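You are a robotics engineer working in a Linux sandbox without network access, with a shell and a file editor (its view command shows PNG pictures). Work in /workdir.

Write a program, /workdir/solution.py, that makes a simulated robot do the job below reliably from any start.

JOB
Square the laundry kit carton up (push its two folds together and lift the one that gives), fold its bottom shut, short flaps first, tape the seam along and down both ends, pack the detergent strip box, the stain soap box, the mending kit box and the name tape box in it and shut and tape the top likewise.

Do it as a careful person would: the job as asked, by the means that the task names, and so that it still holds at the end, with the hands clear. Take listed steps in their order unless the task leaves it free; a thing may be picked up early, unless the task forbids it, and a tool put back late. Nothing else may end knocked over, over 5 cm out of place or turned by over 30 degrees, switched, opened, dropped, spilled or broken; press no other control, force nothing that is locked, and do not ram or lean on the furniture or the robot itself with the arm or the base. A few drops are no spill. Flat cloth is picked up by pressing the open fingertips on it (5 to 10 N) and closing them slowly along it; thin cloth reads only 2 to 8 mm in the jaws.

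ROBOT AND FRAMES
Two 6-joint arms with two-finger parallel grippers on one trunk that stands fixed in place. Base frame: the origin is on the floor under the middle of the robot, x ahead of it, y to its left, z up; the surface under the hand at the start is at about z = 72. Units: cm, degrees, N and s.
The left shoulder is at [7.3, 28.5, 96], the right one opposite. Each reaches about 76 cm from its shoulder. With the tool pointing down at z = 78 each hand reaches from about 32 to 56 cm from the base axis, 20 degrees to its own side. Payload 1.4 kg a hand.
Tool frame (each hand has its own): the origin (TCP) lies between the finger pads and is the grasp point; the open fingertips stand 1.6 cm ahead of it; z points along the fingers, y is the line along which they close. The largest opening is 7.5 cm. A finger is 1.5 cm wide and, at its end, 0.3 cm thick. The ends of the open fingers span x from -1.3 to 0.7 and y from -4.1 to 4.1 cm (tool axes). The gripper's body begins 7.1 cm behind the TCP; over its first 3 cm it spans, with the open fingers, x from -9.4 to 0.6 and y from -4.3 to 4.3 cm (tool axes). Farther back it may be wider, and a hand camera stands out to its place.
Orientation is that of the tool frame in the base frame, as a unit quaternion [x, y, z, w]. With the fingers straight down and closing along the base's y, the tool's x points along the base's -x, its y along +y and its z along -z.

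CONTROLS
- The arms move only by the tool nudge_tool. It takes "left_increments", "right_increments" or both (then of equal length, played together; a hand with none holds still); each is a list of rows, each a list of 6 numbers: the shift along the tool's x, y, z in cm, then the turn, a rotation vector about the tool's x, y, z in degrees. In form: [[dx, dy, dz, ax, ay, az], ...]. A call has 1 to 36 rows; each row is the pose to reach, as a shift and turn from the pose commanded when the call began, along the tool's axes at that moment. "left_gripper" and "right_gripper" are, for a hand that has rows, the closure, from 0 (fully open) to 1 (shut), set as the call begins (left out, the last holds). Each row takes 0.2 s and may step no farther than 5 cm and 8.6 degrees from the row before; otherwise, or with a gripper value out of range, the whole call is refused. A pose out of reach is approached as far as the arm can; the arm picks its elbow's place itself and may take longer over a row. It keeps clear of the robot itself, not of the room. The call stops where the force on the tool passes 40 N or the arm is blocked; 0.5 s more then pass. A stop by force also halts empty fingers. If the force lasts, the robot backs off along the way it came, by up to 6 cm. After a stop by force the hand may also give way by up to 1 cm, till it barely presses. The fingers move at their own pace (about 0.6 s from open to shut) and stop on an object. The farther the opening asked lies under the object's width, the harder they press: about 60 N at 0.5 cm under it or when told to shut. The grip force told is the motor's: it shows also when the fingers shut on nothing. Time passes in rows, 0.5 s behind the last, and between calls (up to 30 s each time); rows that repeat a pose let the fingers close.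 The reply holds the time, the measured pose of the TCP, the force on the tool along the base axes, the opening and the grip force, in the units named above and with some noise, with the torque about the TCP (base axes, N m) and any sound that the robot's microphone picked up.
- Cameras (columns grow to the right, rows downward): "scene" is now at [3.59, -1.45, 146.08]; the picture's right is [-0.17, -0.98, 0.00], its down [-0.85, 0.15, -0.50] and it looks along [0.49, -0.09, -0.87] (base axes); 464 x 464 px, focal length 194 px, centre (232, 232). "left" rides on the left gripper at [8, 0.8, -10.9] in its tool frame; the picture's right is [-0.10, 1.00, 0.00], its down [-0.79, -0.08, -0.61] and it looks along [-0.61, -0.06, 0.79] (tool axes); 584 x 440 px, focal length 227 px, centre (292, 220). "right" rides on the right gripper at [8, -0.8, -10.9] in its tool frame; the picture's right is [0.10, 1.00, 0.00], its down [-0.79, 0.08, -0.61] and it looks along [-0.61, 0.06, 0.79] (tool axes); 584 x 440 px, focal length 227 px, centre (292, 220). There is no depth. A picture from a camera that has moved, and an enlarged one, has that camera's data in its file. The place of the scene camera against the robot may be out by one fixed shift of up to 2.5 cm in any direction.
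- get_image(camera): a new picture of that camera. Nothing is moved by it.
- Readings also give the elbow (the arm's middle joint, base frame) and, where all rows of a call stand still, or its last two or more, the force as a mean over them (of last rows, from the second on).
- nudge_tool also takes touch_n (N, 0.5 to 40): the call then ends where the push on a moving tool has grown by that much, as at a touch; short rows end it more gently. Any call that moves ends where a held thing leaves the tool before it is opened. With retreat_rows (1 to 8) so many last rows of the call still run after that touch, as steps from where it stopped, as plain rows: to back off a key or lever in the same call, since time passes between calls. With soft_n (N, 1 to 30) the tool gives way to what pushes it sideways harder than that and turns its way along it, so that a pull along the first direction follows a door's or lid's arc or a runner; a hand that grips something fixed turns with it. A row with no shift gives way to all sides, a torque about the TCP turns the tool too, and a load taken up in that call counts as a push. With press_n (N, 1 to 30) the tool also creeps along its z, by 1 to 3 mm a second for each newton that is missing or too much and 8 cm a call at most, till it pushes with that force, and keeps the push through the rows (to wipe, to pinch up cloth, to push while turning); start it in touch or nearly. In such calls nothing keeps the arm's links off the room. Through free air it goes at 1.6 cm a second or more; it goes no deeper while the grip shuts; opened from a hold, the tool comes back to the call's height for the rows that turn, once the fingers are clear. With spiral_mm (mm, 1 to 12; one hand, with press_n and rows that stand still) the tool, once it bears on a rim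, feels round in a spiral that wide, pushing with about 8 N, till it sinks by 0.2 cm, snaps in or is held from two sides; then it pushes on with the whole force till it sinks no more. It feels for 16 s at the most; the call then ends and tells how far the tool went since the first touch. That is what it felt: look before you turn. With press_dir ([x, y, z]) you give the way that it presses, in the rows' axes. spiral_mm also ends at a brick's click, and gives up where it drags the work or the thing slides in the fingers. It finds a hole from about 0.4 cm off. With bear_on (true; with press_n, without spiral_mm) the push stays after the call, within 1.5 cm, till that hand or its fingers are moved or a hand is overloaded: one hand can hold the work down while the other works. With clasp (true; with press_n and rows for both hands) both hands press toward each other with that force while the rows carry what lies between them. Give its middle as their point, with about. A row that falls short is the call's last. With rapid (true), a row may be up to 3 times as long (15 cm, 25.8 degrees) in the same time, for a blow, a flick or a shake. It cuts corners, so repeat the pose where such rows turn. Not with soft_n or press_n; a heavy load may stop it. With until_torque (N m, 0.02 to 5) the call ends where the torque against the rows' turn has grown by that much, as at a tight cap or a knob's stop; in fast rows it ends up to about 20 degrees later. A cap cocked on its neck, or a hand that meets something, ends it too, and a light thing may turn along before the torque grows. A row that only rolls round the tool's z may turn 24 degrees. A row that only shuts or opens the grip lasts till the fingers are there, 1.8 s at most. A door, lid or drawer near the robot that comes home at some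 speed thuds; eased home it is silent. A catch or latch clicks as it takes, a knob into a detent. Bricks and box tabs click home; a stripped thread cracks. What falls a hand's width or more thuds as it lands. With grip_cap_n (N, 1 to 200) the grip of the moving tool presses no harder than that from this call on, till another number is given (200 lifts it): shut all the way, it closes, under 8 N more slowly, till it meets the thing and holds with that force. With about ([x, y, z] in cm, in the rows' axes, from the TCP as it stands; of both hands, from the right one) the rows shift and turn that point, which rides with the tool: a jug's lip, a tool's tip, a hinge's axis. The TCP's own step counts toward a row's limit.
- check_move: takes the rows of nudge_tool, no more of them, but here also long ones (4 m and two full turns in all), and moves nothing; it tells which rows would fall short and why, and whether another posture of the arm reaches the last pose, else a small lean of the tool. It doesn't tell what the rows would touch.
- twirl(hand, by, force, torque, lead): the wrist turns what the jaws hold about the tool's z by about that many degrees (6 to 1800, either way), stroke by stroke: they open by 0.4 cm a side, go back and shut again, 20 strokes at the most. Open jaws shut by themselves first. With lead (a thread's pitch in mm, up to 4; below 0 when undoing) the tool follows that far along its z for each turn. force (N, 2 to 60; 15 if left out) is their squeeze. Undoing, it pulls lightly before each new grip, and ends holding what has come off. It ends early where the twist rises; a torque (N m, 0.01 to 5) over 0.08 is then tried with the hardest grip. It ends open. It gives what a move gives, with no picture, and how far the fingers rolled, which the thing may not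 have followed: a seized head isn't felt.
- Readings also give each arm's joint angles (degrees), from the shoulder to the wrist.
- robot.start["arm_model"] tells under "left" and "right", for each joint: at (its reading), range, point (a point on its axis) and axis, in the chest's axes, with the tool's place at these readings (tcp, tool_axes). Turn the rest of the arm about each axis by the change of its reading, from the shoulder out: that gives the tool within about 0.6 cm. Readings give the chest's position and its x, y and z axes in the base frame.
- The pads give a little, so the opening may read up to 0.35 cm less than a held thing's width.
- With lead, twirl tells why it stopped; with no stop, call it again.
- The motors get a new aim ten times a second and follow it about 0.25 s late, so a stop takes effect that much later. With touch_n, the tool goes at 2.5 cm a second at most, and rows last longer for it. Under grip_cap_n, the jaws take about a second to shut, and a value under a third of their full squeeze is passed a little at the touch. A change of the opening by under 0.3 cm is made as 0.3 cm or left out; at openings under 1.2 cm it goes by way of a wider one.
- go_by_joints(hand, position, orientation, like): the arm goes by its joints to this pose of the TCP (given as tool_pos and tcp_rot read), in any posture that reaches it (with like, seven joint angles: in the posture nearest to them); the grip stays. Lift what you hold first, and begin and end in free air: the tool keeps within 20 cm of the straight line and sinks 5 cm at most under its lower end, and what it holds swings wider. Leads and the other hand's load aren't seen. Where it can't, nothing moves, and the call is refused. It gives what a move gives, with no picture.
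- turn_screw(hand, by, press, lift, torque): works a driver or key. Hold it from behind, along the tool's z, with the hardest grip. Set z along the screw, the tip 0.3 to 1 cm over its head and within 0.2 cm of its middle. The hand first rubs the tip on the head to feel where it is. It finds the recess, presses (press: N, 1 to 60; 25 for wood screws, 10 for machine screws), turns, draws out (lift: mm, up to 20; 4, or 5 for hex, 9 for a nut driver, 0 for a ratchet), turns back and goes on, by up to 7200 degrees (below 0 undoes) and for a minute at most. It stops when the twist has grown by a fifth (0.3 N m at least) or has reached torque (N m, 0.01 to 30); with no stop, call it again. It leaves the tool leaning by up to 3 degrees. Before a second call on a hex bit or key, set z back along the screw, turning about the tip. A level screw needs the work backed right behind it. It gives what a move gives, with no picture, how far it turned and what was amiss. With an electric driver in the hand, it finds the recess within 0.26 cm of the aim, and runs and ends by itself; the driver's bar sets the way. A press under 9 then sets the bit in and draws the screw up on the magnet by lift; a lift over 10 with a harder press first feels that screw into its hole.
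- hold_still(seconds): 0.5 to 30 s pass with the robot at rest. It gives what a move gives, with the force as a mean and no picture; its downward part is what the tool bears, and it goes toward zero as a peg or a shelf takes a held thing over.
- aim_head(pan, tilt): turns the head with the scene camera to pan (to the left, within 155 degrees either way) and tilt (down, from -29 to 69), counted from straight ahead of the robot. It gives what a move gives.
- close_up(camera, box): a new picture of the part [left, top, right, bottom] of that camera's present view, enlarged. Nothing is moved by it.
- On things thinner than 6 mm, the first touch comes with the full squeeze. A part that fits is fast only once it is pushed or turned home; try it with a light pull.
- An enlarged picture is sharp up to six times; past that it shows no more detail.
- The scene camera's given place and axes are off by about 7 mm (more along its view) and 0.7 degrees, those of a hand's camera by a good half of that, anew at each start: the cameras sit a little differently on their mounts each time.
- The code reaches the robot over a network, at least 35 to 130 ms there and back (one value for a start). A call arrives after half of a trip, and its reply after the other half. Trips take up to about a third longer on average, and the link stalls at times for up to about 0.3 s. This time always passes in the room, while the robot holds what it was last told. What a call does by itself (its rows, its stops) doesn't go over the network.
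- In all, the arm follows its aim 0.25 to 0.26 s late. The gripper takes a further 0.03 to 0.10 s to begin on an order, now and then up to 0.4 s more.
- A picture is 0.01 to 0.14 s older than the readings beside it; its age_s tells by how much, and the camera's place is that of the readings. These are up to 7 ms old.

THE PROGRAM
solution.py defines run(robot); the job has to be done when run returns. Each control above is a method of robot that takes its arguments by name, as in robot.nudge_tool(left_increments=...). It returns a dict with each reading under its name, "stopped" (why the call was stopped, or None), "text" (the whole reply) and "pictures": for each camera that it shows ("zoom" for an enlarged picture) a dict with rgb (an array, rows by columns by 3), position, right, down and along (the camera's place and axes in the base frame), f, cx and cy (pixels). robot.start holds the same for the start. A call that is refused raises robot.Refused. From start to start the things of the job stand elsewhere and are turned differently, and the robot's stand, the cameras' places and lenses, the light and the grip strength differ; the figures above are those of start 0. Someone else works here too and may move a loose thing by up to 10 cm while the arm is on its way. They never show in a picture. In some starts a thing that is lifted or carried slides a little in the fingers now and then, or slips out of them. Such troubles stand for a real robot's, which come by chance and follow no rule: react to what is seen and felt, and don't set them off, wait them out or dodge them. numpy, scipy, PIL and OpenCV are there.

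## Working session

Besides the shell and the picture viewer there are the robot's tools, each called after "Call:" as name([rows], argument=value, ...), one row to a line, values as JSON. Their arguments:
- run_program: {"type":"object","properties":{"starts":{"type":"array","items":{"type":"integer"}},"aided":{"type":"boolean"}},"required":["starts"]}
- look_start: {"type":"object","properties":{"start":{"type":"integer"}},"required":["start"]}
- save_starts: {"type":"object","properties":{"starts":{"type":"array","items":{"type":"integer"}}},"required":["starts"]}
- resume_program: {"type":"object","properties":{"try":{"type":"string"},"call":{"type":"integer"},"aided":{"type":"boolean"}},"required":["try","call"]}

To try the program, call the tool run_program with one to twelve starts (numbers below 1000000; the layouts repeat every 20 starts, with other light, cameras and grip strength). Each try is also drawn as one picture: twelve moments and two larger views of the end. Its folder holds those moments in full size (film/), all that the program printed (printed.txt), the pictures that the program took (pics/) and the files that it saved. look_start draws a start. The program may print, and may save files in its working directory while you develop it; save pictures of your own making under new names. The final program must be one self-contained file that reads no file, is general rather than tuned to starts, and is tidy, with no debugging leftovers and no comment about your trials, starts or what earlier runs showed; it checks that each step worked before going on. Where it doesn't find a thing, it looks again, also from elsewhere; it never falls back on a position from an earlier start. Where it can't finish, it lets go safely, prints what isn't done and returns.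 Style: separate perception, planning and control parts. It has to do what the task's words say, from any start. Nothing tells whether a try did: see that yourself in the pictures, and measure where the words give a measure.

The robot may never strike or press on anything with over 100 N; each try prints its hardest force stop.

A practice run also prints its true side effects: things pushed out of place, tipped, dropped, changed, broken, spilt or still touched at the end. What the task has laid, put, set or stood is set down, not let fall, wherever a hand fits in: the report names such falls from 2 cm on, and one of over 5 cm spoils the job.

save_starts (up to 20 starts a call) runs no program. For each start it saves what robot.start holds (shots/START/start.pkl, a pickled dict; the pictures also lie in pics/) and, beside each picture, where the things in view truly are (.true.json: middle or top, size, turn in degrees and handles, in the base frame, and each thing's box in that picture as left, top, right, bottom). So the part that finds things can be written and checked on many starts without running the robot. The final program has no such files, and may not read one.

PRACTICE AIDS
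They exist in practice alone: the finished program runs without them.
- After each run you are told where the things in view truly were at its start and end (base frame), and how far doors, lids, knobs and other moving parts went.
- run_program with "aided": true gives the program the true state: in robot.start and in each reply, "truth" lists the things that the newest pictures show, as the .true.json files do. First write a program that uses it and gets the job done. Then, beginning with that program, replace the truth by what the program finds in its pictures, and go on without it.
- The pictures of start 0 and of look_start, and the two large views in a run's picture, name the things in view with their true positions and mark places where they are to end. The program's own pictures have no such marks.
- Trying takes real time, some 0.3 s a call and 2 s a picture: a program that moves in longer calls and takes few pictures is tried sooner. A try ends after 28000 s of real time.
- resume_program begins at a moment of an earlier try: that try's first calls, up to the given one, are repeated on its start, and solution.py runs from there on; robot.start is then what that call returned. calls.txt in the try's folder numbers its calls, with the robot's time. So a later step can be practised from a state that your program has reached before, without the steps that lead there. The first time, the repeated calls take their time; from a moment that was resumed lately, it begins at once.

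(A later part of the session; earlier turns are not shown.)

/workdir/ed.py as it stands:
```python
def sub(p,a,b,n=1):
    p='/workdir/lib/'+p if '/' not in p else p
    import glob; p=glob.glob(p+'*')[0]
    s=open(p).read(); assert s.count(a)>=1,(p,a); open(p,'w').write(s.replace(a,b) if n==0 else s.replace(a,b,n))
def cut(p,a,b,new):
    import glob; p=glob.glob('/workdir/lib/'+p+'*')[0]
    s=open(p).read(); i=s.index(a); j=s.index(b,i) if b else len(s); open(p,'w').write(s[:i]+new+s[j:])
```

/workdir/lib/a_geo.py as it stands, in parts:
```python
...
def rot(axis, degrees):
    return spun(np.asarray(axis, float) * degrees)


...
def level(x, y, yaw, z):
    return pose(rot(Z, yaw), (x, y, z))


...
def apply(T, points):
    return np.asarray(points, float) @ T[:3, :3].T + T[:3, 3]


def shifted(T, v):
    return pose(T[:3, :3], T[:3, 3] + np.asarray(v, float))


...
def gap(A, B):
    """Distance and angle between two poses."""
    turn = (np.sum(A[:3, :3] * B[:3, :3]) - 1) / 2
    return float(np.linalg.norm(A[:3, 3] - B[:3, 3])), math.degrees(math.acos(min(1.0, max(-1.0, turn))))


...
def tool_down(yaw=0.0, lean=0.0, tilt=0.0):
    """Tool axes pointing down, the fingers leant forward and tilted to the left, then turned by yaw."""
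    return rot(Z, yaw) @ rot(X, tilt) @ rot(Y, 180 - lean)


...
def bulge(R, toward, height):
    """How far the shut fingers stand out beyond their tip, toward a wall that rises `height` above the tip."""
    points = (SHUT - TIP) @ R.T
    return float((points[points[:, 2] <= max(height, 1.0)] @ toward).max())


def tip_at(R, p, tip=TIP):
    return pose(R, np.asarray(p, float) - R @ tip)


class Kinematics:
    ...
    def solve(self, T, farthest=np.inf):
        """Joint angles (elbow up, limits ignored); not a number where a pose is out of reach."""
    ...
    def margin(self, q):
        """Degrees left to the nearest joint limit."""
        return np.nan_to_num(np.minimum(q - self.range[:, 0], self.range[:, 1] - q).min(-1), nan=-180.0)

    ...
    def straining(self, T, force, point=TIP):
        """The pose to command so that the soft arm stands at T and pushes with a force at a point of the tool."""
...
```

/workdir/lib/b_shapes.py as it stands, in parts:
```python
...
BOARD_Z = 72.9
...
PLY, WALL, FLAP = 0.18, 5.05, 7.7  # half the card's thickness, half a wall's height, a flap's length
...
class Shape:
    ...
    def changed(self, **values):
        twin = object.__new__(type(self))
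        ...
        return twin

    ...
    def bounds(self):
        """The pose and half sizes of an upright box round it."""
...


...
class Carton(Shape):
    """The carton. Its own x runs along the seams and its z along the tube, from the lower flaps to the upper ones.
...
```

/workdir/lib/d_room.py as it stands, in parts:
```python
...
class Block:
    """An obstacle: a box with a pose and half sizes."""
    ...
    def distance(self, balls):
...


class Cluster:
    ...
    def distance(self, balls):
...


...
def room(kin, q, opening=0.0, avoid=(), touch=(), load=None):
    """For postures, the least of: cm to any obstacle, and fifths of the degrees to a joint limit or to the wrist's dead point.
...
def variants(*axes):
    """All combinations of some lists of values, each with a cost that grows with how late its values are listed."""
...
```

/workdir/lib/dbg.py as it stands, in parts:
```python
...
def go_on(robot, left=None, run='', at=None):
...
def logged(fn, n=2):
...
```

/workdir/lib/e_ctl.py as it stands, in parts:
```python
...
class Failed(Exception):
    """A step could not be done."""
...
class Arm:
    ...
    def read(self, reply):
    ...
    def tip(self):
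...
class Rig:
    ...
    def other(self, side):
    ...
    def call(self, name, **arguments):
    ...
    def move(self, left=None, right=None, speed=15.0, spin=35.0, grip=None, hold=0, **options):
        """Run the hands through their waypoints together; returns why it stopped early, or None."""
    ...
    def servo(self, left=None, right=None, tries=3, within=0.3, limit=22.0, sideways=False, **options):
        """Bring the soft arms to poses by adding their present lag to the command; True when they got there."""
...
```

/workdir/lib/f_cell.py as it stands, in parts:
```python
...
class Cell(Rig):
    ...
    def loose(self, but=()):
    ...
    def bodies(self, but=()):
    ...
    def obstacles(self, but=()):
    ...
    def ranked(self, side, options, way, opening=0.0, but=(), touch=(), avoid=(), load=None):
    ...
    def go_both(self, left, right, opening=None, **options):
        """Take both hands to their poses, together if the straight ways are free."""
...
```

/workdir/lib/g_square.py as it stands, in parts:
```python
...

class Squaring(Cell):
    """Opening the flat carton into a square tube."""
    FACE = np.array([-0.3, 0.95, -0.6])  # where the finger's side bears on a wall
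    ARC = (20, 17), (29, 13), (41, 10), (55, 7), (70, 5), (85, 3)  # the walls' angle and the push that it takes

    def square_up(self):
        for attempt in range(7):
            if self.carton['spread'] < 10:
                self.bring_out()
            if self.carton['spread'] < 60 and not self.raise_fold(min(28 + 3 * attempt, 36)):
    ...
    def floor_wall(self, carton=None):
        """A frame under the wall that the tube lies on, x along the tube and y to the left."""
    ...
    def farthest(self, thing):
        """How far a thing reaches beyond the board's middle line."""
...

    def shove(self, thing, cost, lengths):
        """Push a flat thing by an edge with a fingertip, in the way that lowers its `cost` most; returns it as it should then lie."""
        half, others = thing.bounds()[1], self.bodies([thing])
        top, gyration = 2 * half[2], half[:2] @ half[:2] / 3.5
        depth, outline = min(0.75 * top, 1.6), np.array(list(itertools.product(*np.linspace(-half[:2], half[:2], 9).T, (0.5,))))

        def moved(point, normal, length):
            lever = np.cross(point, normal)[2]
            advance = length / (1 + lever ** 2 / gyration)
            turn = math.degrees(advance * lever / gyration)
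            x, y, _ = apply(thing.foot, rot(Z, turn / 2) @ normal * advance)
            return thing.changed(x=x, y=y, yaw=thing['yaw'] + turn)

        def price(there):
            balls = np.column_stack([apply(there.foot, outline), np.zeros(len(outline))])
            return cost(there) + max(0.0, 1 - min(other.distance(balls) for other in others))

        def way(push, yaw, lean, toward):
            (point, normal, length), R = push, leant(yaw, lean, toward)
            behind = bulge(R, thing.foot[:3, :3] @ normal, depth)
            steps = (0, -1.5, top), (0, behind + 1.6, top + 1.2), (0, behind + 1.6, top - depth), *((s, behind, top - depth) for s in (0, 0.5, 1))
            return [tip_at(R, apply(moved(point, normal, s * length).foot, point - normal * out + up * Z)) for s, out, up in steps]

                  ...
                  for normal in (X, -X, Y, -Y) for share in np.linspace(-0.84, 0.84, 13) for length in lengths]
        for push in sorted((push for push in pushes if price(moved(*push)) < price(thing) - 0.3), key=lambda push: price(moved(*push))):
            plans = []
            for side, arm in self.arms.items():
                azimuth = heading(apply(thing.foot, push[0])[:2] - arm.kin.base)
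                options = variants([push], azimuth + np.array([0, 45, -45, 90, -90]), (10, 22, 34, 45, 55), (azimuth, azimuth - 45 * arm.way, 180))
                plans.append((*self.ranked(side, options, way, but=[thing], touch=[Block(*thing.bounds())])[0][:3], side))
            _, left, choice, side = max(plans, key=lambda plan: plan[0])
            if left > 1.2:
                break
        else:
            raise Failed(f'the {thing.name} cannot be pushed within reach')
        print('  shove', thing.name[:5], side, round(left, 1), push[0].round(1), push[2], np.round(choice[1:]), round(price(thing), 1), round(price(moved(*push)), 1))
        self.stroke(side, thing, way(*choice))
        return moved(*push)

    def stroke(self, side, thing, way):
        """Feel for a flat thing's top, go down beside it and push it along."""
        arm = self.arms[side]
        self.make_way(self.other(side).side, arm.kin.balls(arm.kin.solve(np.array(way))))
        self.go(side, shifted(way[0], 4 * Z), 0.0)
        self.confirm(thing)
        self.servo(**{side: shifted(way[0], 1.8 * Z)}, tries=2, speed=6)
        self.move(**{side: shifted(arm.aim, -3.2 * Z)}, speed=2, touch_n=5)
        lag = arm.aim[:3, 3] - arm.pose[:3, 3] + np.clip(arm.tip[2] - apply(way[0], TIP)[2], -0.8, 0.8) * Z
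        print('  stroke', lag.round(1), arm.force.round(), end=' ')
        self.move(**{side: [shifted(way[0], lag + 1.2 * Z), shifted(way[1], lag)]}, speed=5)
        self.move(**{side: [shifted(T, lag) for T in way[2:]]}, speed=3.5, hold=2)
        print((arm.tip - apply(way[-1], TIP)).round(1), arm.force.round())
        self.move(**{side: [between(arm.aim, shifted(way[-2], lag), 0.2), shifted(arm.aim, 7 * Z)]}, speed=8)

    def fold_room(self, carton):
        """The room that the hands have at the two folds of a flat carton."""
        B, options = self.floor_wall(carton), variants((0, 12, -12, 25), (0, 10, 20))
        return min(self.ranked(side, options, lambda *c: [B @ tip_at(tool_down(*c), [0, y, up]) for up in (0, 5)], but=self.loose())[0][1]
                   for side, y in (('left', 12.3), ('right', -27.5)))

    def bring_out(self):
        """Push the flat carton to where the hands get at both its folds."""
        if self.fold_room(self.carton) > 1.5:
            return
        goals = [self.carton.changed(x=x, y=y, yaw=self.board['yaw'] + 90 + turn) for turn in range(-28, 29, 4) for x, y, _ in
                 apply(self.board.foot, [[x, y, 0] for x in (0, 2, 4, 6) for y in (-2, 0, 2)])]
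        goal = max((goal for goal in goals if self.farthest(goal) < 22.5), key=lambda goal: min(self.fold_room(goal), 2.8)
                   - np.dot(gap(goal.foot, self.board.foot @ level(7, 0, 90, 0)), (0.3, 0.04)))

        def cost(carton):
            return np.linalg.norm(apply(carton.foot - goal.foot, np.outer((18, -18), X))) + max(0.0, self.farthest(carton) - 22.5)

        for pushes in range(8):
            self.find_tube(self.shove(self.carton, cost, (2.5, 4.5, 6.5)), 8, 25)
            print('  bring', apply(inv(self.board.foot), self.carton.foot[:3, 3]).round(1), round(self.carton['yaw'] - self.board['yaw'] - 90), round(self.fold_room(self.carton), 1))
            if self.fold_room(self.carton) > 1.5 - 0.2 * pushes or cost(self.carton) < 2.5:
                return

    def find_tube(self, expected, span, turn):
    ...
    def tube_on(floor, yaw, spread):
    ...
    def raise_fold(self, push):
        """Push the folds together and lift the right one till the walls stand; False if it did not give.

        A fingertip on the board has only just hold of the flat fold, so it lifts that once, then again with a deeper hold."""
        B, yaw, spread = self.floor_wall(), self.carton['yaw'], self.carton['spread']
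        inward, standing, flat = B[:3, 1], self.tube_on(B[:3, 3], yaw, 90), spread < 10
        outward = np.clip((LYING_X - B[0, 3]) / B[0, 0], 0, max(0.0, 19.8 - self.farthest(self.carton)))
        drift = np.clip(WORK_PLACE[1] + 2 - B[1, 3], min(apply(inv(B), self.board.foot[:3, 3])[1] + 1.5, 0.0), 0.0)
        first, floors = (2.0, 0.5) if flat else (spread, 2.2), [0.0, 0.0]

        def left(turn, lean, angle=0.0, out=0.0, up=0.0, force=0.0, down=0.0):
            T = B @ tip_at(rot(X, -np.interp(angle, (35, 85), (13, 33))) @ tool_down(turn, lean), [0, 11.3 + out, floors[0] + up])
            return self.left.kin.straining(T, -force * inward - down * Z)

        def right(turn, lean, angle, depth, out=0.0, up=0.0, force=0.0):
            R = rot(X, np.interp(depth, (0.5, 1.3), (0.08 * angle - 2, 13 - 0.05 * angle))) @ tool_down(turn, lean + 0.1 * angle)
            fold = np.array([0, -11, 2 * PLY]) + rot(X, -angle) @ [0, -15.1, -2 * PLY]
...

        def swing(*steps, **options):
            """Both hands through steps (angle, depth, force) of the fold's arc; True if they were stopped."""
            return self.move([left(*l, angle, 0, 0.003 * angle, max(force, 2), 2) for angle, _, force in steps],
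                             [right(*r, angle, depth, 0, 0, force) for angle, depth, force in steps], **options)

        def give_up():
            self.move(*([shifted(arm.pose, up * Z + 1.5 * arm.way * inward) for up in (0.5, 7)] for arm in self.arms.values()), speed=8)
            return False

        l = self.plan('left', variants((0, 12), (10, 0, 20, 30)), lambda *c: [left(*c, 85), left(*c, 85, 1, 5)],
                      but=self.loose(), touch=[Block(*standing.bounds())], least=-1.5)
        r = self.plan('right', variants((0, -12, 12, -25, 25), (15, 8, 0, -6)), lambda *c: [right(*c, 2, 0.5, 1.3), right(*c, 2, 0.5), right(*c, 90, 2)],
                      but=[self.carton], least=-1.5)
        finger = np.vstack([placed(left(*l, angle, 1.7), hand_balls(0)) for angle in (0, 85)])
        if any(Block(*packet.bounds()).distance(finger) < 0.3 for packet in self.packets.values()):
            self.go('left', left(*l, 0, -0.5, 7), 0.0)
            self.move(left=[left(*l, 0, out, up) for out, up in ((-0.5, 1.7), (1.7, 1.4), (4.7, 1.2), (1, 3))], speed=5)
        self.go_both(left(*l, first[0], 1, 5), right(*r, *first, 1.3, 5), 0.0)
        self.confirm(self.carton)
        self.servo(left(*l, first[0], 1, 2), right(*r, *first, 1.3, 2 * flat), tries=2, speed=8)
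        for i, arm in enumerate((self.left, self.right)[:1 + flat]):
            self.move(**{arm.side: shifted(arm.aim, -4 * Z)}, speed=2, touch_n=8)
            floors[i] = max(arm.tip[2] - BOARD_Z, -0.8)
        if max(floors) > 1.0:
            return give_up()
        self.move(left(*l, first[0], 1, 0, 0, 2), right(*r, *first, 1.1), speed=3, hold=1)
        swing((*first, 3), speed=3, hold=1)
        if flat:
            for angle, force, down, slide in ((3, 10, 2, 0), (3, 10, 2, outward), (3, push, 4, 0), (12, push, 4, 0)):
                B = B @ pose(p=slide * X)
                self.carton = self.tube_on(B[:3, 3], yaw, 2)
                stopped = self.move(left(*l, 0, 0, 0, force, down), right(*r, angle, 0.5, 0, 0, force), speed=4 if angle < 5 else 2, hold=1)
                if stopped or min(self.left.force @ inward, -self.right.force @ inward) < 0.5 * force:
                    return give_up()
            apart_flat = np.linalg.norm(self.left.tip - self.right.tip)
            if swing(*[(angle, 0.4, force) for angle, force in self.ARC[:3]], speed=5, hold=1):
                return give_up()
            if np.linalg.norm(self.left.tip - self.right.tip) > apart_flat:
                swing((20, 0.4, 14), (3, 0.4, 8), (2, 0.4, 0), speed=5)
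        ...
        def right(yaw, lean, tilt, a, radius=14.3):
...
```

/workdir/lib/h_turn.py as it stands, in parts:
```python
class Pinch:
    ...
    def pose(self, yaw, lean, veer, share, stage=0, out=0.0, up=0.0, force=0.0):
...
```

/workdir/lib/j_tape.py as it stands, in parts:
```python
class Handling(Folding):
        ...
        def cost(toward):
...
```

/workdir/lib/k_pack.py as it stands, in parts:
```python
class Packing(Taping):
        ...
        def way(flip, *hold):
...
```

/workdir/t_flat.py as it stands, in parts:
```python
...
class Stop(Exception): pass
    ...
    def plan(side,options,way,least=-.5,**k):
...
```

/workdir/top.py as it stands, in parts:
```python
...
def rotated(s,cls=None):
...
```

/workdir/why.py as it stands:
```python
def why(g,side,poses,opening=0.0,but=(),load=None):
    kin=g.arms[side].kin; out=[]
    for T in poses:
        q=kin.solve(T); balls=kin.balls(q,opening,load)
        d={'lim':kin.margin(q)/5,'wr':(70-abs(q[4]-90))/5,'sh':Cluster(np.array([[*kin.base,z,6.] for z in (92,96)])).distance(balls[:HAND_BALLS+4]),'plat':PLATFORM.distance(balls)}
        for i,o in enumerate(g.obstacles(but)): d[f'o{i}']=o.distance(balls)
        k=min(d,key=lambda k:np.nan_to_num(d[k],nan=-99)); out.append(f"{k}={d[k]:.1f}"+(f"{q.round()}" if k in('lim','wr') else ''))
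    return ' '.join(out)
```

Call:
resume_program(try="130_start36", call=23)

```text
start 36: the program ran to its end; ended at 71 s after 13 calls; force stops 0; side effects: none; picture: runs/132_start36/film.png
truly, at the start (base frame, cm): laundry kit carton middle [38.6, -5.7, 73.1], turned -73.0 degrees; detergent strip box middle [50.6, 13.1, 74.3], turned -179.0 degrees; laundry kit carton inside top [34.3, -6.9, 80.7], turned -73.0 degrees; stain soap box middle [44.6, 23.1, 74.4], turned 128.0 degrees; mending kit box middle [30.4, 25.0, 74.0], turned 115.0 degrees; name tape box middle [29.9, 12.9, 74.1], turned -91.0 degrees; laundry kit carton left bottom flap middle [29.5, -4.7, 73.7], turned to 0.0 degrees (shut 90.0, open 0.0); laundry kit carton front bottom flap middle [30.1, -8.2, 73.1], turned to 0.0 degrees (shut 90.0, open 0.0); laundry kit carton left wall middle [37.6, -2.3, 73.7], turned to 2.0 degrees (shut 90.0, open 0.0); black work board middle [36.7, -17.0, 72.4], turned -88.0 degrees; laundry kit carton back bottom flap middle [34.4, -22.6, 74.0], turned to 0.0 degrees (shut 90.0, open 0.0); laundry kit carton left top flap middle [45.7, 0.2, 73.7], turned to 0.0 degrees (shut 90.0, open 0.0); laundry kit carton back wall middle [42.9, -20.0, 74.0], turned to 178.0 degrees (shut 90.0, open 0.0); laundry kit carton front top flap middle [47.1, -3.1, 73.1], turned to 0.0 degrees (shut 90.0, open 0.0); laundry kit carton right bottom flap middle [35.8, -25.8, 73.3], turned to -0.0 degrees (shut 90.0, open 0.0); laundry kit carton back top flap middle [51.4, -17.5, 74.0], turned to 0.0 degrees (shut 90.0, open 0.0)
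truly, at the end (base frame, cm): laundry kit carton middle [37.9, -5.2, 73.1], turned -72.0 degrees; detergent strip box middle [50.6, 13.1, 74.3], turned -179.0 degrees; laundry kit carton inside top [33.7, -6.6, 80.7], turned -72.0 degrees; stain soap box middle [44.6, 23.1, 74.4], turned 128.0 degrees; mending kit box middle [30.4, 25.0, 74.0], turned 115.0 degrees; name tape box middle [29.9, 12.9, 74.1], turned -91.0 degrees; laundry kit carton right wall middle [43.7, -22.7, 73.3], turned to 2.0 degrees (shut 90.0, open 0.0); laundry kit carton left wall middle [36.8, -1.8, 73.7], turned to 2.0 degrees (shut 90.0, open 0.0); laundry kit carton back wall middle [42.6, -19.4, 74.0], turned to 178.0 degrees (shut 90.0, open 0.0); laundry kit carton right bottom flap middle [35.7, -25.4, 73.3], turned to 0.0 degrees (shut 90.0, open 0.0); laundry kit carton left bottom flap middle [28.8, -4.5, 73.7], turned to 0.0 degrees (shut 90.0, open 0.0); laundry kit carton left top flap middle [44.9, 0.8, 73.7], turned to 0.0 degrees (shut 90.0, open 0.0); laundry kit carton back bottom flap middle [34.2, -22.2, 74.0], turned to 0.0 degrees (shut 90.0, open 0.0); laundry kit carton back top flap middle [51.1, -16.6, 74.0], turned to 0.0 degrees (shut 90.0, open 0.0); laundry kit carton front bottom flap middle [29.5, -7.9, 73.1], turned to 0.1 degrees (shut 90.0, open 0.0); laundry kit carton front top flap middle [46.4, -2.4, 73.1], turned to 0.1 degrees (shut 90.0, open 0.0)
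truly, parts that move: laundry kit carton left bottom flap turns from 90 (shut) to 0 (open) degrees: 0 at the start, 0 to 0 on the way, 0 at the end; laundry kit carton front bottom flap turns from 90 (shut) to 0 (open) degrees: 0 at the start, 0 to 0.1 on the way, 0.1 at the end; laundry kit carton left wall turns from 90 (shut) to 0 (open) degrees: 2 at the start, 2 to 2 on the way, 2 at the end; laundry kit carton back bottom flap turns from 90 (shut) to 0 (open) degrees: 0 at the start, 0 to 0 on the way, 0 at the end; laundry kit carton left top flap turns from 90 (shut) to 0 (open) degrees: 0 at the start, 0 to 0 on the way, 0 at the end; laundry kit carton back wall turns from 90 (shut) to 0 (open) degrees: 178 at the start, 178 to 178 on the way, 178 at the end; laundry kit carton front top flap turns from 90 (shut) to 0 (open) degrees: 0 at the start, 0 to 0.1 on the way, 0.1 at the end; laundry kit carton right bottom flap turns from 90 (shut) to 0 (open) degrees: -0 at the start, -0 to -0 on the way, 0 at the end
#36 L p=34.6,6.7,80.3 c=33.8,7.7,80.1 F=0,-1,-1 R p=47.1,-30.5,80.1 c=47.8,-31.3,80.5 F=0,-1,0 Lw=2  
      dq [ 0.  1. -1.  5.  2. -1.] [ 0. -1.  1. -2.  3. -1.]
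```

```bash
cd /workdir && cut -c1-500 runs/132_start36/log.txt | tail -32
```

```text
#28 L p=35.5,6.6,75.0 c=35.3,6.6,74.9 F=-0,1,1 R p=47.7,-31.8,74.9 c=47.8,-31.7,74.9 F=0,0,1 Lw=2  
      dq [ 0. -0.  1. -1.  0.  0.] [ 0. -0.  0. -1. -0. -0.]
#29 L p=35.3,6.5,72.9 c=35.3,6.6,72.9 F=1,0,1 Lw=2  STOP in row 8 (left hand): the force on the tool changed by as much
      dq [ 0. -0.  0. -0.  1.  0.] [ 0. -0.  0. -1. -0. -0.]
#30 R p=47.7,-31.8,73.3 c=47.8,-31.7,73.3 F=-1,0,3 Lw=2  STOP in row 6 (right hand): the force on the tool changed by as muc
      dq [ 0. -0.  0. -0.  1.  0.] [ 0. -0.  0. -1. -0. -0.]
#31 L p=35.2,6.7,72.8 c=35.1,6.8,72.7 F=-1,3,4 R p=47.7,-31.7,73.3 c=47.4,-31.6,73.3 F=2,-0,0 Lw=2  
      dq [ 0. -0.  1. -1.  1.  0.] [ 0. -0.  0.  0. -0. -0.]
#32 L p=35.8,5.2,73.0 c=36.1,4.8,73.1 F=-2,2,-0 R p=47.0,-30.4,73.3 c=46.5,-29.6,73.2 F=3,-3,2 Lw=2  
      dq [ 0. -0.  1. -2. -0.  1.] [ 0. -0.  0.  1. -2.  1.]
#33 L p=35.7,5.2,73.1 c=37.6,2.2,74.4 F=-3,8,-1 R p=46.7,-30.0,73.3 c=45.4,-27.5,73.3 F=4,-6,-1 Lw=2  
      dq [ 1. -0. -0. -7. -3.  3.] [ 1. -0.  0.  2. -6.  2.]
#34 L p=35.7,5.2,73.1 c=37.6,2.2,74.4 F=-3,8,-2 R p=46.7,-30.0,73.3 c=45.4,-27.5,73.3 F=4,-8,-1 Lw=2  
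      dq [ 1. -0. -0. -7. -3.  3.] [ 1. -0.  0.  2. -6.  2.]
#35 L p=34.2,6.3,73.1 c=34.2,6.3,73.1 F=-0,0,0 R p=47.4,-29.9,73.5 c=47.4,-29.9,73.5 F=0,0,-0 Lw=2  STOP in row 14 (left hand): the arm was blocked (hand on something 
   WHY stopped in row 14 (left hand): the arm was blocked (hand on something outside); the commanded pose is now the measured one [ 35.  35. 118.  15.  91.  53.] [  1.  41. 105.  18.  89. -17.]
[ 35.2  34.7 118.2   1.7  85.6  56.6]
[ 35.3  34.4 118.1   0.6  84.8  57. ]
[ 35.4  34.2 118.   -0.6  84.   57.5]
[ 35.5  34.  118.   -1.8  83.3  58. ]
[ 35.6  33.8 117.9  -3.   82.5  58.5]
[ 35.7  33.7 117.8  -4.2  81.8  59. ]
[ 35.8  33.7 117.6  -5.5  81.1  59.6]
[ 35.9  33.7 117.5  -6.9  80.4  60.2]
[ 36.1  33.7 117.3  -8.2  79.8  60.8]
[ 36.2  33.7 117.1  -9.6  79.1  61.4]
[ 36.3  33.8 116.9 -11.   78.5  62. ]
[ 36.4  34.  116.7 -12.5  77.9  62.7]
[ 36.6  34.2 116.4 -14.   77.3  63.4]
[ 36.6  34.2 116.4 -14.   77.3  63.4]
#36 L p=34.6,6.7,80.3 c=33.8,7.7,80.1 F=0,-1,-1 R p=47.1,-30.5,80.1 c=47.8,-31.3,80.5 F=0,-1,0 Lw=2  
      dq [ 0.  1. -1.  5.  2. -1.] [ 0. -1.  1. -2.  3. -1.]
```

```bash
cd /workdir && cat > t5.py <<'E'
exec(open('/workdir/t_flat.py').read().split("if __name__")[0]); exec(open('why.py').read())
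def caps(g,B):
    inward=B[:3,1]; out=''
    for tilt in (13,22,30,38):
      for lean in (10,25):
        T=B@tip_at(rot(X,-tilt)@tool_down(0,lean),[0,11.3,0]); k=g.left.kin; S=k.straining(T,-30*inward-4*Z)
        dq=(k.solve(S)-k.solve(T))[3:]; out+=f' {tilt}/{lean}:{np.abs(dq).max():.0f}({min(room(k,k.solve(T),0,g.obstacles([g.carton])),k.margin(k.solve(S))/5):.1f})'
    out+=' | R'
    for turn,lean in ((0,15),(0,0),(0,-15),(25,0),(-25,0)):
        T=B@tip_at(rot(X,-2)@tool_down(turn,lean),[0,-26.4,0]); k=g.right.kin; S=k.straining(T,30*inward)
        dq=(k.solve(S)-k.solve(T))[3:]; out+=f' {turn}/{lean}:{np.abs(dq).max():.0f}({room(k,k.solve(np.array([T,S])),0,g.obstacles([g.carton])).min():.1f})'
    return out
for s in (1,3,5,8,13,16,19):
    g=rotated(s); print(s,caps(g,g.floor_wall()))
for bx,by,t in ((2,1,17),(1,0,21),(4,1,20),(4,4,20),(2,3,28),(5,4,12)):
    g=rotated(9); x,y,_=apply(g.board.foot,[bx,by,0]); g.carton=Carton(x,y,g.board['yaw']+90+t,'lying',spread=2); print(bx,by,t,round(g.farthest(g.carton),1),caps(g,g.floor_wall()))
E
python3 t5.py
```

```text
1  13/10:17(1.5) 13/25:17(1.0) 22/10:14(1.6) 22/25:15(1.4) 30/10:12(1.7) 30/25:13(2.0) 38/10:11(1.7) 38/25:12(2.0) | R 0/15:20(-1.5) 0/0:20(2.1) 0/-15:20(5.1) 25/0:20(2.4) -25/0:20(3.3)
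3  13/10:15(4.9) 13/25:16(4.7) 22/10:14(4.0) 22/25:15(3.9) 30/10:13(3.2) 30/25:14(3.1) 38/10:11(2.1) 38/25:13(2.1) | R 0/15:20(7.1) 0/0:20(6.6) 0/-15:20(5.1) 25/0:20(6.5) -25/0:20(4.7)
5  13/10:16(4.9) 13/25:17(4.7) 22/10:14(4.0) 22/25:14(3.9) 30/10:12(3.2) 30/25:13(3.1) 38/10:10(2.4) 38/25:12(2.1) | R 0/15:20(7.1) 0/0:20(6.5) 0/-15:20(5.1) 25/0:20(6.5) -25/0:20(4.7)
8  13/10:16(1.2) 13/25:17(0.5) 22/10:15(1.1) 22/25:16(0.4) 30/10:14(1.0) 30/25:15(0.3) 38/10:12(1.0) 38/25:13(0.0) | R 0/15:20(7.1) 0/0:20(6.6) 0/-15:20(5.1) 25/0:20(6.5) -25/0:20(4.8)
13  13/10:16(4.8) 13/25:16(3.7) 22/10:14(3.9) 22/25:14(3.8) 30/10:13(3.1) 30/25:14(3.0) 38/10:11(2.3) 38/25:12(2.1) | R 0/15:20(3.1) 0/0:20(6.6) 0/-15:20(5.1) 25/0:20(6.5) -25/0:20(4.8)
16  13/10:21(2.8) 13/25:21(2.1) 22/10:19(2.2) 22/25:19(1.4) 30/10:16(1.6) 30/25:17(0.7) 38/10:14(1.1) 38/25:14(0.1) | R 0/15:19(6.4) 0/0:19(2.8) 0/-15:20(-2.2) 25/0:20(3.6) -25/0:19(2.8)
19  13/10:18(3.2) 13/25:19(3.8) 22/10:17(2.5) 22/25:18(3.2) 30/10:16(1.9) 30/25:16(2.7) 38/10:14(1.1) 38/25:15(2.0) | R 0/15:19(4.1) 0/0:19(6.6) 0/-15:19(5.1) 25/0:19(6.5) -25/0:19(4.8)
2 1 17 19.5  13/10:18(-0.9) 13/25:18(1.5) 22/10:17(1.3) 22/25:17(1.1) 30/10:15(1.2) 30/25:16(0.7) 38/10:13(0.6) 38/25:14(0.2) | R 0/15:20(-2.6) 0/0:20(-1.4) 0/-15:20(-0.5) 25/0:20(-1.6) -25/0:20(1.1)
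1 0 21 19.4  13/10:17(2.2) 13/25:18(2.4) 22/10:16(1.6) 22/25:16(1.7) 30/10:14(0.9) 30/25:15(1.1) 38/10:13(0.3) 38/25:14(0.5) | R 0/15:19(-2.7) 0/0:20(-1.6) 0/-15:20(-0.5) 25/0:20(-2.5) -25/0:19(0.4)
4 1 20 22.2  13/10:nan(-36.0) 13/25:18(2.2) 22/10:16(0.3) 22/25:17(1.5) 30/10:15(1.7) 30/25:15(0.8) 38/10:13(1.1) 38/25:14(0.2) | R 0/15:20(-1.8) 0/0:20(0.9) 0/-15:20(-3.2) 25/0:20(0.4) -25/0:19(1.5)
4 4 20 22.2  13/10:nan(-36.0) 13/25:18(1.4) 22/10:17(-0.3) 22/25:17(1.2) 30/10:15(1.3) 30/25:16(0.7) 38/10:13(1.0) 38/25:14(0.2) | R 0/15:20(-0.2) 0/0:20(1.8) 0/-15:20(-3.1) 25/0:20(2.7) -25/0:20(1.5)
2 3 28 21.8  13/10:16(0.4) 13/25:17(0.8) 22/10:15(0.0) 22/25:16(0.4) 30/10:14(-0.3) 30/25:15(0.2) 38/10:12(-0.5) 38/25:13(-0.0) | R 0/15:19(-0.7) 0/0:20(1.7) 0/-15:20(-2.9) 25/0:20(2.1) -25/0:19(1.2)
5 4 12 21.3  13/10:nan(-36.0) 13/25:19(1.9) 22/10:nan(-36.0) 22/25:18(2.8) 30/10:nan(-36.0) 30/25:16(3.3) 38/10:nan(-36.0) 38/25:14(2.7) | R 0/15:20(-0.9) 0/0:20(1.8) 0/-15:20(-2.1) 25/0:20(0.7) -25/0:20(3.0)
```

```bash
cd /workdir && cp -r lib lib_bak18 && cat > e1.py <<'E'
from ed import *
sub('g_','''class Squaring(Cell):
''','''class Folds:
    """The fingertips' poses at the two folds of a lying tube; B is a frame under its floor wall, with y to the left.

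    A pose begins with the hand's turn and lean; `angle` is that of the walls, and `force` the push toward the other fold."""
    GIVE = 19.5  # the degrees by which a wrist joint yields under the most that it can bear

    def __init__(self, B, left, right):
        self.B, self.kins, self.floors = B, (left.kin, right.kin), [0.0, 0.0]

    def left(self, turn, lean, tilt, angle=0.0, out=0.0, up=0.0, force=0.0, down=0.0):
        R = rot(X, -np.interp(angle, (35, 85), (tilt, 33))) @ tool_down(turn, lean)
        return self.kins[0].straining(self.B @ tip_at(R, [0, 11.3 + out, self.floors[0] + up]), -force * self.B[:3, 1] - down * Z)

    def right(self, turn, lean, angle, depth, out=0.0, up=0.0, force=0.0):
        R = rot(X, np.interp(depth, (0.5, 1.3), (0.08 * angle - 2, 13 - 0.05 * angle))) @ tool_down(turn, lean + 0.1 * angle)
        fold = np.array([0, -11, 2 * PLY]) + rot(X, -angle) @ [0, -15.1, -2 * PLY]
        T = self.B @ tip_at(R, fold - Y * (bulge(R, Y, depth) + out) + Z * (self.floors[1] + up - depth))
        return self.kins[1].straining(T, force * self.B[:3, 1])

    def overload(self, *choice):
        """The cost of pushing hard with the left hand held like this."""
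        kin = self.kins[0]
        free, strained = kin.solve(np.array([self.left(*choice), self.left(*choice, 0, 0, 0, 31, 4)]))
        return 0.5 * max(0.0, np.nan_to_num(np.abs(strained - free).max(), nan=40) - self.GIVE + 1) + 0.3 * np.clip(6 - kin.margin(strained), 0, 15)


class Squaring(Cell):
''')
cut('g_',"    def fold_room(self, carton):","    def bring_out(",'''    def plan_folds(self, carton):
        """The room that the hands have at the folds of a lying tube, and how each is best held there."""
        folds = Folds(self.floor_wall(carton), self.left, self.right)
        standing = Block(*self.tube_on(folds.B[:3, 3], carton['yaw'], 90).bounds())
        options = [(cost + folds.overload(*choice), choice) for cost, choice in variants((0, 12), (10, 0, 20, 30), (13, 22, 30))]
        _, left, l, _ = self.ranked('left', options, lambda *c: [folds.left(*c), folds.left(*c, 85), folds.left(*c, 85, 1, 5)],
                                    but=self.loose(), touch=[standing])[0]
        _, right, r, _ = self.ranked('right', variants((0, -12, 12, -25, 25), (15, 8, 0, -7)),
                                     lambda *c: [folds.right(*c, *step) for step in ((2, 0.5, 1.3), (2, 0.5, 0, 0, 30), (12, 0.5, 0, 0, 30), (90, 2))],
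                                     but=[self.carton])[0]
        return min(left - folds.overload(*l), right), l, r

''')
cut('g_',"        if self.fold_room(self.carton) > 1.5:","        def cost(carton):",'''        if self.plan_folds(self.carton)[0] > 1.2:
            return
        goals = [self.carton.changed(x=x, y=y, yaw=self.board['yaw'] + 90 + turn) for turn in range(-24, 25, 6) for x, y, _ in
                 apply(self.board.foot, [[x, y, 0] for x in (0, 2, 4, 6) for y in (-2, 1, 4)])]
        goal = max((goal for goal in goals if self.farthest(goal) < 22.5), key=lambda goal: min(self.plan_folds(goal)[0], 2.8)
                   - np.dot(gap(goal.foot, self.board.foot @ level(7, 0, 90, 0)), (0.15, 0.02)))

''')
sub('g_',"round(self.fold_room(self.carton), 1))","self.plan_folds(self.carton))")
sub('g_',"if self.fold_room(self.carton) > 1.5 - 0.2","if self.plan_folds(self.carton)[0] > 1.5 - 0.2")
cut('g_',"        first, floors = (2.0, 0.5) if flat","        def swing(",'''        first, folds = (2.0, 0.5) if flat else (spread, 2.2), Folds(B, self.left, self.right)
        left, right, floors, (free, l, r) = folds.left, folds.right, folds.floors, self.plan_folds(self.carton)
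        print('  folds', round(free, 1), l, r)
        if free < -2.5:
            raise Failed('the hands have no room at the folds')

''')
cut('g_',"        l = self.plan('left', variants((0, 12), (10, 0, 20, 30))","        finger = np.vstack","")
sub('g_',"        inward, standing, flat = B[:3, 1], self.tube_on(B[:3, 3], yaw, 90), spread < 10","        inward, flat = B[:3, 1], spread < 10")
sub('g_',"                B = B @ pose(p=slide * X)\n","                B = folds.B = B @ pose(p=slide * X)\n")
E
python3 e1.py; cat > t5.py <<'E'
exec(open('/workdir/t_flat.py').read().split("if __name__")[0]); exec(open('why.py').read())
import time
for s in range(20):
    g=rotated(s); t=time.time(); r=g.plan_folds(g.carton); print(s,round(r[0],1),*r[1:],end=' | ')
print(time.time()-t)
for s in (0,9,10):
  g=rotated(s)
  for t in (12,18,24,30):
    o=f'{s} {t}: '
    for by in (-2,1,4):
      for bx in (0,2,4,6):
        x,y,_=apply(g.board.foot,[bx,by,0]); c=Carton(x,y,g.board['yaw']+90+t,'lying',spread=2)
        o+=f'{g.plan_folds(c)[0]:5.1f}' if g.farthest(c)<22.5 else '    -'
      o+=' |'
    print(o)
E
python3 t5.py
```

```text
0 -3.8 (0, 30, 30) (0, 8) | 1 2.2 (12, 0, 30) (0, -7) | 2 2.0 (0, 10, 30) (0, 15) | 3 2.0 (0, 10, 30) (0, 15) | 4 2.0 (0, 10, 30) (0, 15) | 5 2.0 (0, 10, 30) (0, 15) | 6 2.0 (0, 10, 30) (0, 15) | 7 2.0 (0, 10, 30) (0, 15) | 8 2.0 (0, 10, 30) (0, 15) | 9 -2.8 (0, 30, 30) (-25, 15) | 10 -2.2 (0, 30, 30) (-25, 15) | 11 2.0 (0, 10, 30) (0, 15) | 12 2.0 (0, 10, 30) (0, 15) | 13 2.0 (0, 10, 30) (0, 8) | 14 2.0 (0, 10, 30) (0, 15) | 15 2.0 (0, 10, 30) (0, 15) | 16 2.0 (0, 10, 30) (0, 15) | 17 2.0 (0, 10, 30) (0, 15) | 18 2.0 (0, 10, 30) (0, 15) | 19 2.0 (0, 10, 30) (0, 15) | 0.04459261894226074
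0 12:  -2.7 -1.9 -0.8 -0.7 | -2.8 -2.1 -0.2  0.2 | -1.3  0.6  1.2  1.6 |
0 18:  -1.7 -1.6  0.1    - | -1.8 -1.0 -0.7    - |  0.4  1.1  1.5    - |
0 24:  -1.5  0.1    -    - | -0.9 -0.3    -    - |  1.1  1.6    -    - |
0 30:  -0.1  0.7    -    - |  0.1  0.0    -    - |  1.7  1.8    -    - |
9 12:  -2.5 -1.0  0.4  0.7 | -1.1  0.3  1.2  1.6 |  1.0  1.9  1.5  1.6 |
9 18:  -1.1  0.4  0.1    - |  0.1  1.1  1.5    - |  2.0  2.0  1.9    - |
9 24:  -0.3  0.9    -    - |  1.1  1.5    -    - |  2.0  2.0    -    - |
9 30:   0.7  1.0    -    - |  1.6  1.6    -    - |  2.0  2.0    -    - |
10 12:  -2.4 -0.9  0.6  0.3 | -0.6  0.9  1.3  1.6 |  1.5  1.9  1.9  1.6 |
10 18:  -1.6 -0.1  0.2    - |  0.7  1.0  1.5    - |  2.0  2.0  1.9    - |
10 24:  -0.2 -0.0    -    - |  1.1  1.6    -    - |  2.0  2.0    -    - |
10 30:   0.2  0.7    -    - |  1.7  2.0    -    - |  2.0  2.0    -    - |
```

```bash
cd /workdir && cat > e1.py <<'E'
from ed import *
sub('g_',"lambda *c: [folds.left(*c), folds.left(*c, 85), folds.left(*c, 85, 1, 5)],\n                                    but=self.loose(), touch=[standing])[0]","lambda *c: [folds.left(*c, 85), folds.left(*c, 85, 1, 5)], but=self.loose(), touch=[standing])[0]")
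cut('g_',"        goal = max((goal for goal in goals","        def cost(carton):",'''        goal = max((goal for goal in goals if self.farthest(goal) < 22.5), key=lambda goal: min(self.plan_folds(goal)[0], 2.8)
                   - 0.5 * self.crowding(goal, self.carton) - np.dot(gap(goal.foot, self.board.foot @ level(7, 0, 90, 0)), (0.15, 0.02)))

''')
cut('g_',"    def shove(self, thing, cost, lengths):","        def moved(",'''    def crowding(self, there, thing):
        """By how much a flat thing, if it lay `there`, would be too near to another."""
        half = thing.bounds()[1]
        outline = apply(there.foot, list(itertools.product(*np.linspace(-half[:2], half[:2], 9).T, (0.5,))))
        return max(0.0, 1 - min(other.distance(np.column_stack([outline, np.zeros(len(outline))])) for other in self.bodies([thing])))

    def shove(self, thing, cost, lengths):
        """Push a flat thing by an edge with a fingertip, in the way that lowers its `cost` most; returns it as it should then lie."""
        half = thing.bounds()[1]
        top, gyration = 2 * half[2], half[:2] @ half[:2] / 3.5
        depth = min(0.75 * top, 1.6)

''')
cut('g_',"        def price(there):","        def way(push",'''        def price(there):
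            return cost(there) + self.crowding(there, thing)

''')
sub('g_',"""        self.move(**{side: [shifted(T, lag) for T in way[2:]]}, speed=3.5, hold=2)
""","""        if not self.move(**{side: [shifted(T, lag) for T in way[2:]]}, speed=3.5, hold=2):
            self.servo(**{side: way[-1]}, tries=2, within=0.6, limit=12, sideways=True, speed=3.5)
""")
sub('g_',"if left > 1.2:\n                break","if left > 2.0:\n                break")
E
python3 e1.py; python3 t5.py | head -1;  python3 t3.py "(0,9,10)" | grep -e shove -e bring -e stand -e == -e Fail; grep -n "def bulge" -A8 lib/a_geo.py;  grep -n "def hand_balls" -A22 lib/a_geo.py
```

```text
0 -3.8 (0, 30, 22) (0, 8) | 1 2.8 (12, 0, 13) (0, -7) | 2 2.5 (0, 10, 13) (0, 15) | 3 2.5 (0, 10, 13) (0, 15) | 4 2.5 (0, 10, 13) (0, 15) | 5 2.5 (0, 10, 13) (0, 15) | 6 2.5 (0, 10, 13) (0, 15) | 7 2.5 (0, 10, 13) (0, 15) | 8 2.5 (0, 10, 13) (0, 15) | 9 -2.8 (0, 30, 22) (-25, 15) | 10 -2.2 (0, 30, 22) (-25, 15) | 11 2.5 (0, 10, 13) (0, 15) | 12 2.5 (0, 10, 13) (0, 15) | 13 2.5 (0, 10, 13) (0, 8) | 14 2.5 (0, 10, 13) (0, 15) | 15 2.5 (0, 10, 13) (0, 15) | 16 2.8 (12, 0, 22) (0, 15) | 17 2.5 (0, 10, 13) (0, 15) | 18 2.5 (0, 10, 13) (0, 15) | 19 2.5 (0, 10, 22) (0, 15) | 0.03946828842163086
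== 0
  shove carto right 2.7 [-18.6 -10.7   0. ] 6.5 [45. 10. -0.] 12.2 6.3
  bring [-1.5  4.6  0. ] 15 (np.float64(-1.3202081593384605), (0, 10, 22), (-25, 15))
  shove carto right 2.4 [-5.2 12.8  0. ] 4.5 [ 81.  45. 180.] 6.3 3.8
  bring [2.1 5.8 0. ] 23 (np.float64(1.750331016433033), (0, 10, 13), (-12, 0))
  stand right 1.1 [ 3. 35. -1. 37.] [-80.  37. -18.] 1.7
== 9
  shove carto right 2.4 [-5.2 12.8  0. ] 6.5 [ 81.  45. 180.] 11.2 2.8
  bring [4.5 1.5 0. ] 11 (np.float64(1.2701100657113742), (0, 30, 22), (-25, 0))
  stand right 2.8 [ 3. 35. -1. 44.] [-80.  41. -22.] 1.5
== 10
  shove carto right 3.6 [-2.6 12.8  0. ] 6.5 [ 84.  34. 180.] 10.3 2.5
  bring [5.2 1.3 0. ] 6 (np.float64(2.066711146534014), (0, 30, 22), (-25, -7))
  stand right 3.9 [ 3. 35. -1. 44.] [-72.  42. -22.] 0.0
138:def bulge(R, toward, height):
139-    """How far the shut fingers stand out beyond their tip, toward a wall that rises `height` above the tip."""
140-    points = (SHUT - TIP) @ R.T
141-    return float((points[points[:, 2] <= max(height, 1.0)] @ toward).max())
142-
143-
144-def tip_at(R, p, tip=TIP):
145-    return pose(R, np.asarray(p, float) - R @ tip)
146-
112:def hand_balls(opening):
113-    """Balls (x, y, z, radius) that fill the hand, the fingers' ends first."""
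114-    finger = FINGER + [0, opening / 2, 0, 0]
115-    return np.vstack([np.stack([finger, finger * [1, -1, 1, 1]], 1).reshape(-1, 4), PALM])
116-
117-
118-def limbs(balls):
119-    """An arm's balls in convex groups; the first three are what its own camera sees of it."""
120-    return [balls[0:14:2], balls[1:14:2], balls[14:20], balls[20:23], balls[[19, 23, 24, 25]], balls[25:30], balls[29:32]]
121-
122-
123-def placed(T, balls):
124-    centres = balls[:, :3] @ np.swapaxes(T[..., :3, :3], -1, -2) + T[..., None, :3, 3]
125-    return np.concatenate([centres, np.broadcast_to(balls[:, 3:], centres.shape[:-1] + (1,))], -1)
126-
127-
128-def tool_down(yaw=0.0, lean=0.0, tilt=0.0):
129-    """Tool axes pointing down, the fingers leant forward and tilted to the left, then turned by yaw."""
130-    return rot(Z, yaw) @ rot(X, tilt) @ rot(Y, 180 - lean)
131-
132-
133-def leant(yaw, lean, toward):
134-    """Tool axes pointing down and turned by yaw, the fingers then leant toward a heading."""
```

```bash
cd /workdir && cat > lib/x3.py <<'E'


def trial(g, l, r, down, forces, rdown=0.0):
    B = g.floor_wall(); F = Folds(B, g.left, g.right); left, right, floors = F.left, F.right, F.floors; inward = B[:3, 1]
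    g.go_both(left(*l, 2, 1, 5), right(*r, 2, .5, 1.3, 5), 0.0)
    g.servo(left(*l, 2, 1, 2), right(*r, 2, .5, 1.3, 2), tries=2, speed=8)
    for i, arm in enumerate((g.left, g.right)):
        g.move(**{arm.side: shifted(arm.aim, -4 * Z)}, speed=2, touch_n=8)
        floors[i] = max(arm.tip[2] - BOARD_Z, -0.8)
    g.move(left(*l, 2, 1, 0, 0, 2), right(*r, 2, .5, 1.1), speed=3, hold=1)
    g.move(left(*l, 2, 0, 0, 3, 2), right(*r, 2, .5, 0, 0, 3), speed=3, hold=1)
    ok = False
    for f in forces:
        for angle in (3, 12): g.move(left(*l, 0, 0, 0, f, down), right(*r, angle, .5, 0, 0, f), speed=4 if angle < 5 else 2, hold=3)
        lw = g.call('get_image', camera='scene')['truth']; lw = [t['now'] for t in lw if t['name'].endswith('left wall')]
        print(l, down, f, 'F', (g.left.force @ inward).round(), g.left.force[2].round(), (g.right.force @ inward).round(), 'zl', round(g.left.tip[2] - BOARD_Z - floors[0], 2), 'zr', round(g.right.tip[2] - BOARD_Z - floors[1], 2), lw)
        if lw and lw[0] > 6: ok = True; break
        g.move(left(*l, 0, 0, 0, 8, down), right(*r, 2, .5, 0, 0, 8), speed=4, hold=1)
    g.move(*([shifted(arm.pose, up * Z + 1.5 * arm.way * inward) for up in (0.5, 7)] for arm in g.arms.values()), speed=8)
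    return ok


def run(robot):
    def body():
        g = go_on(robot, 9, '130')
        for f in (14, 18, 22, 25, 28):
            for tilt, down in ((13, 4), (13, 10), (28, 4), (28, 10)):
                if trial(g, (0, 10, tilt), (0, 15), down, [f]): return
            g.find_tube(g.carton, 5, 10)
    logged(body)
E
./mkj x3
```

```text
(no output)
```

Call:
resume_program(try="130_start36", call=23, aided=true)

```text
start 36: the program ran to its end; ended at 255 s after 126 calls; force stops 0; side effects: none; picture: runs/133_start36/film.png
truly, at the start (base frame, cm): laundry kit carton middle [38.6, -5.7, 73.1], turned -73.0 degrees; detergent strip box middle [50.6, 13.1, 74.3], turned -179.0 degrees; laundry kit carton inside top [34.3, -6.9, 80.7], turned -73.0 degrees; stain soap box middle [44.6, 23.1, 74.4], turned 128.0 degrees; mending kit box middle [30.4, 25.0, 74.0], turned 115.0 degrees; name tape box middle [29.9, 12.9, 74.1], turned -91.0 degrees; laundry kit carton left bottom flap middle [29.5, -4.7, 73.7], turned to 0.0 degrees (shut 90.0, open 0.0); laundry kit carton front bottom flap middle [30.1, -8.2, 73.1], turned to 0.0 degrees (shut 90.0, open 0.0); laundry kit carton left wall middle [37.6, -2.3, 73.7], turned to 2.0 degrees (shut 90.0, open 0.0); black work board middle [36.7, -17.0, 72.4], turned -88.0 degrees; laundry kit carton back bottom flap middle [34.4, -22.6, 74.0], turned to 0.0 degrees (shut 90.0, open 0.0); laundry kit carton left top flap middle [45.7, 0.2, 73.7], turned to 0.0 degrees (shut 90.0, open 0.0); laundry kit carton back wall middle [42.9, -20.0, 74.0], turned to 178.0 degrees (shut 90.0, open 0.0); laundry kit carton front top flap middle [47.1, -3.1, 73.1], turned to 0.0 degrees (shut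 90.0, open 0.0); laundry kit carton right bottom flap middle [35.8, -25.8, 73.3], turned to -0.0 degrees (shut 90.0, open 0.0); laundry kit carton back top flap middle [51.4, -17.5, 74.0], turned to 0.0 degrees (shut 90.0, open 0.0)
truly, at the end (base frame, cm): laundry kit carton middle [37.2, -5.6, 73.1], turned -74.0 degrees; detergent strip box middle [50.6, 13.1, 74.3], turned -179.0 degrees; laundry kit carton inside top [32.9, -6.9, 80.7], turned -74.0 degrees; stain soap box middle [44.6, 23.1, 74.4], turned 128.0 degrees; mending kit box middle [30.4, 25.0, 74.0], turned 115.0 degrees; name tape box middle [29.9, 13.0, 74.1], turned -91.0 degrees; laundry kit carton left wall middle [36.2, -2.3, 73.7], turned to 2.0 degrees (shut 90.0, open 0.0); laundry kit carton right wall middle [42.3, -23.4, 73.3], turned to 2.0 degrees (shut 90.0, open 0.0); laundry kit carton left bottom flap middle [28.1, -4.6, 73.7], turned to 0.0 degrees (shut 90.0, open 0.0); laundry kit carton left top flap middle [44.4, 0.1, 73.7], turned to 0.0 degrees (shut 90.0, open 0.0); laundry kit carton back wall middle [41.3, -20.0, 74.0], turned to 178.0 degrees (shut 90.0, open 0.0); laundry kit carton right bottom flap middle [34.2, -25.8, 73.3], turned to 0.1 degrees (shut 90.0, open 0.0); laundry kit carton right top flap middle [50.5, -21.1, 73.4], turned to 0.3 degrees (shut 90.0, open 0.0); laundry kit carton front bottom flap middle [28.7, -8.1, 73.1], turned to 0.2 degrees (shut 90.0, open 0.0); laundry kit carton back bottom flap middle [32.8, -22.5, 74.0], turned to 0.1 degrees (shut 90.0, open 0.0); laundry kit carton front top flap middle [45.7, -3.2, 73.1], turned to 0.3 degrees (shut 90.0, open 0.0)
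truly, parts that move: laundry kit carton left bottom flap turns from 90 (shut) to 0 (open) degrees: 0 at the start, 0 to 0 on the way, 0 at the end; laundry kit carton front bottom flap turns from 90 (shut) to 0 (open) degrees: 0 at the start, 0 to 0.2 on the way, 0.2 at the end; laundry kit carton left wall turns from 90 (shut) to 0 (open) degrees: 2 at the start, 2 to 11 on the way, 2 at the end; laundry kit carton back bottom flap turns from 90 (shut) to 0 (open) degrees: 0 at the start, 0 to 0.1 on the way, 0.1 at the end; laundry kit carton left top flap turns from 90 (shut) to 0 (open) degrees: 0 at the start, 0 to 0 on the way, 0 at the end; laundry kit carton back wall turns from 90 (shut) to 0 (open) degrees: 178 at the start, 169 to 178 on the way, 178 at the end; laundry kit carton front top flap turns from 90 (shut) to 0 (open) degrees: 0 at the start, 0 to 0.3 on the way, 0.3 at the end; laundry kit carton right bottom flap turns from 90 (shut) to 0 (open) degrees: -0 at the start, -0 to 0.1 on the way, 0.1 at the end
(0, 10, 28) 10 18 F 17.0 12.0 -16.0 zl 0.27 zr 2.31 [2.1]
(0, 10, 13) 4 22 F 19.0 -0.0 -18.0 zl 0.31 zr 2.33 [11.0]
```

```bash
cd /workdir && cut -c1-200 runs/133_start36/log.txt | tail -32
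```

```text
resumed 130_start36 23 0.0
(0, 10, 13) 4 14 F 12.0 -1.0 -11.0 zl 0.25 zr 2.33 [2.0]
(0, 10, 13) 10 14 F 13.0 8.0 -12.0 zl 0.09 zr 2.38 [2.0]
(0, 10, 28) 4 14 F 14.0 9.0 -12.0 zl 0.27 zr 2.28 [2.1]
(0, 10, 28) 10 14 F 13.0 9.0 -13.0 zl 0.04 zr 2.47 [2.0]
(0, 10, 13) 4 18 F 16.0 -2.0 -15.0 zl 0.3 zr 2.23 [2.0]
(0, 10, 13) 10 18 F 14.0 4.0 -17.0 zl 0.17 zr 2.26 [2.1]
(0, 10, 28) 4 18 F 17.0 4.0 -16.0 zl 0.35 zr 2.32 [2.1]
(0, 10, 28) 10 18 F 17.0 12.0 -16.0 zl 0.27 zr 2.31 [2.1]
(0, 10, 13) 4 22 F 19.0 -0.0 -18.0 zl 0.31 zr 2.33 [11.0]
```

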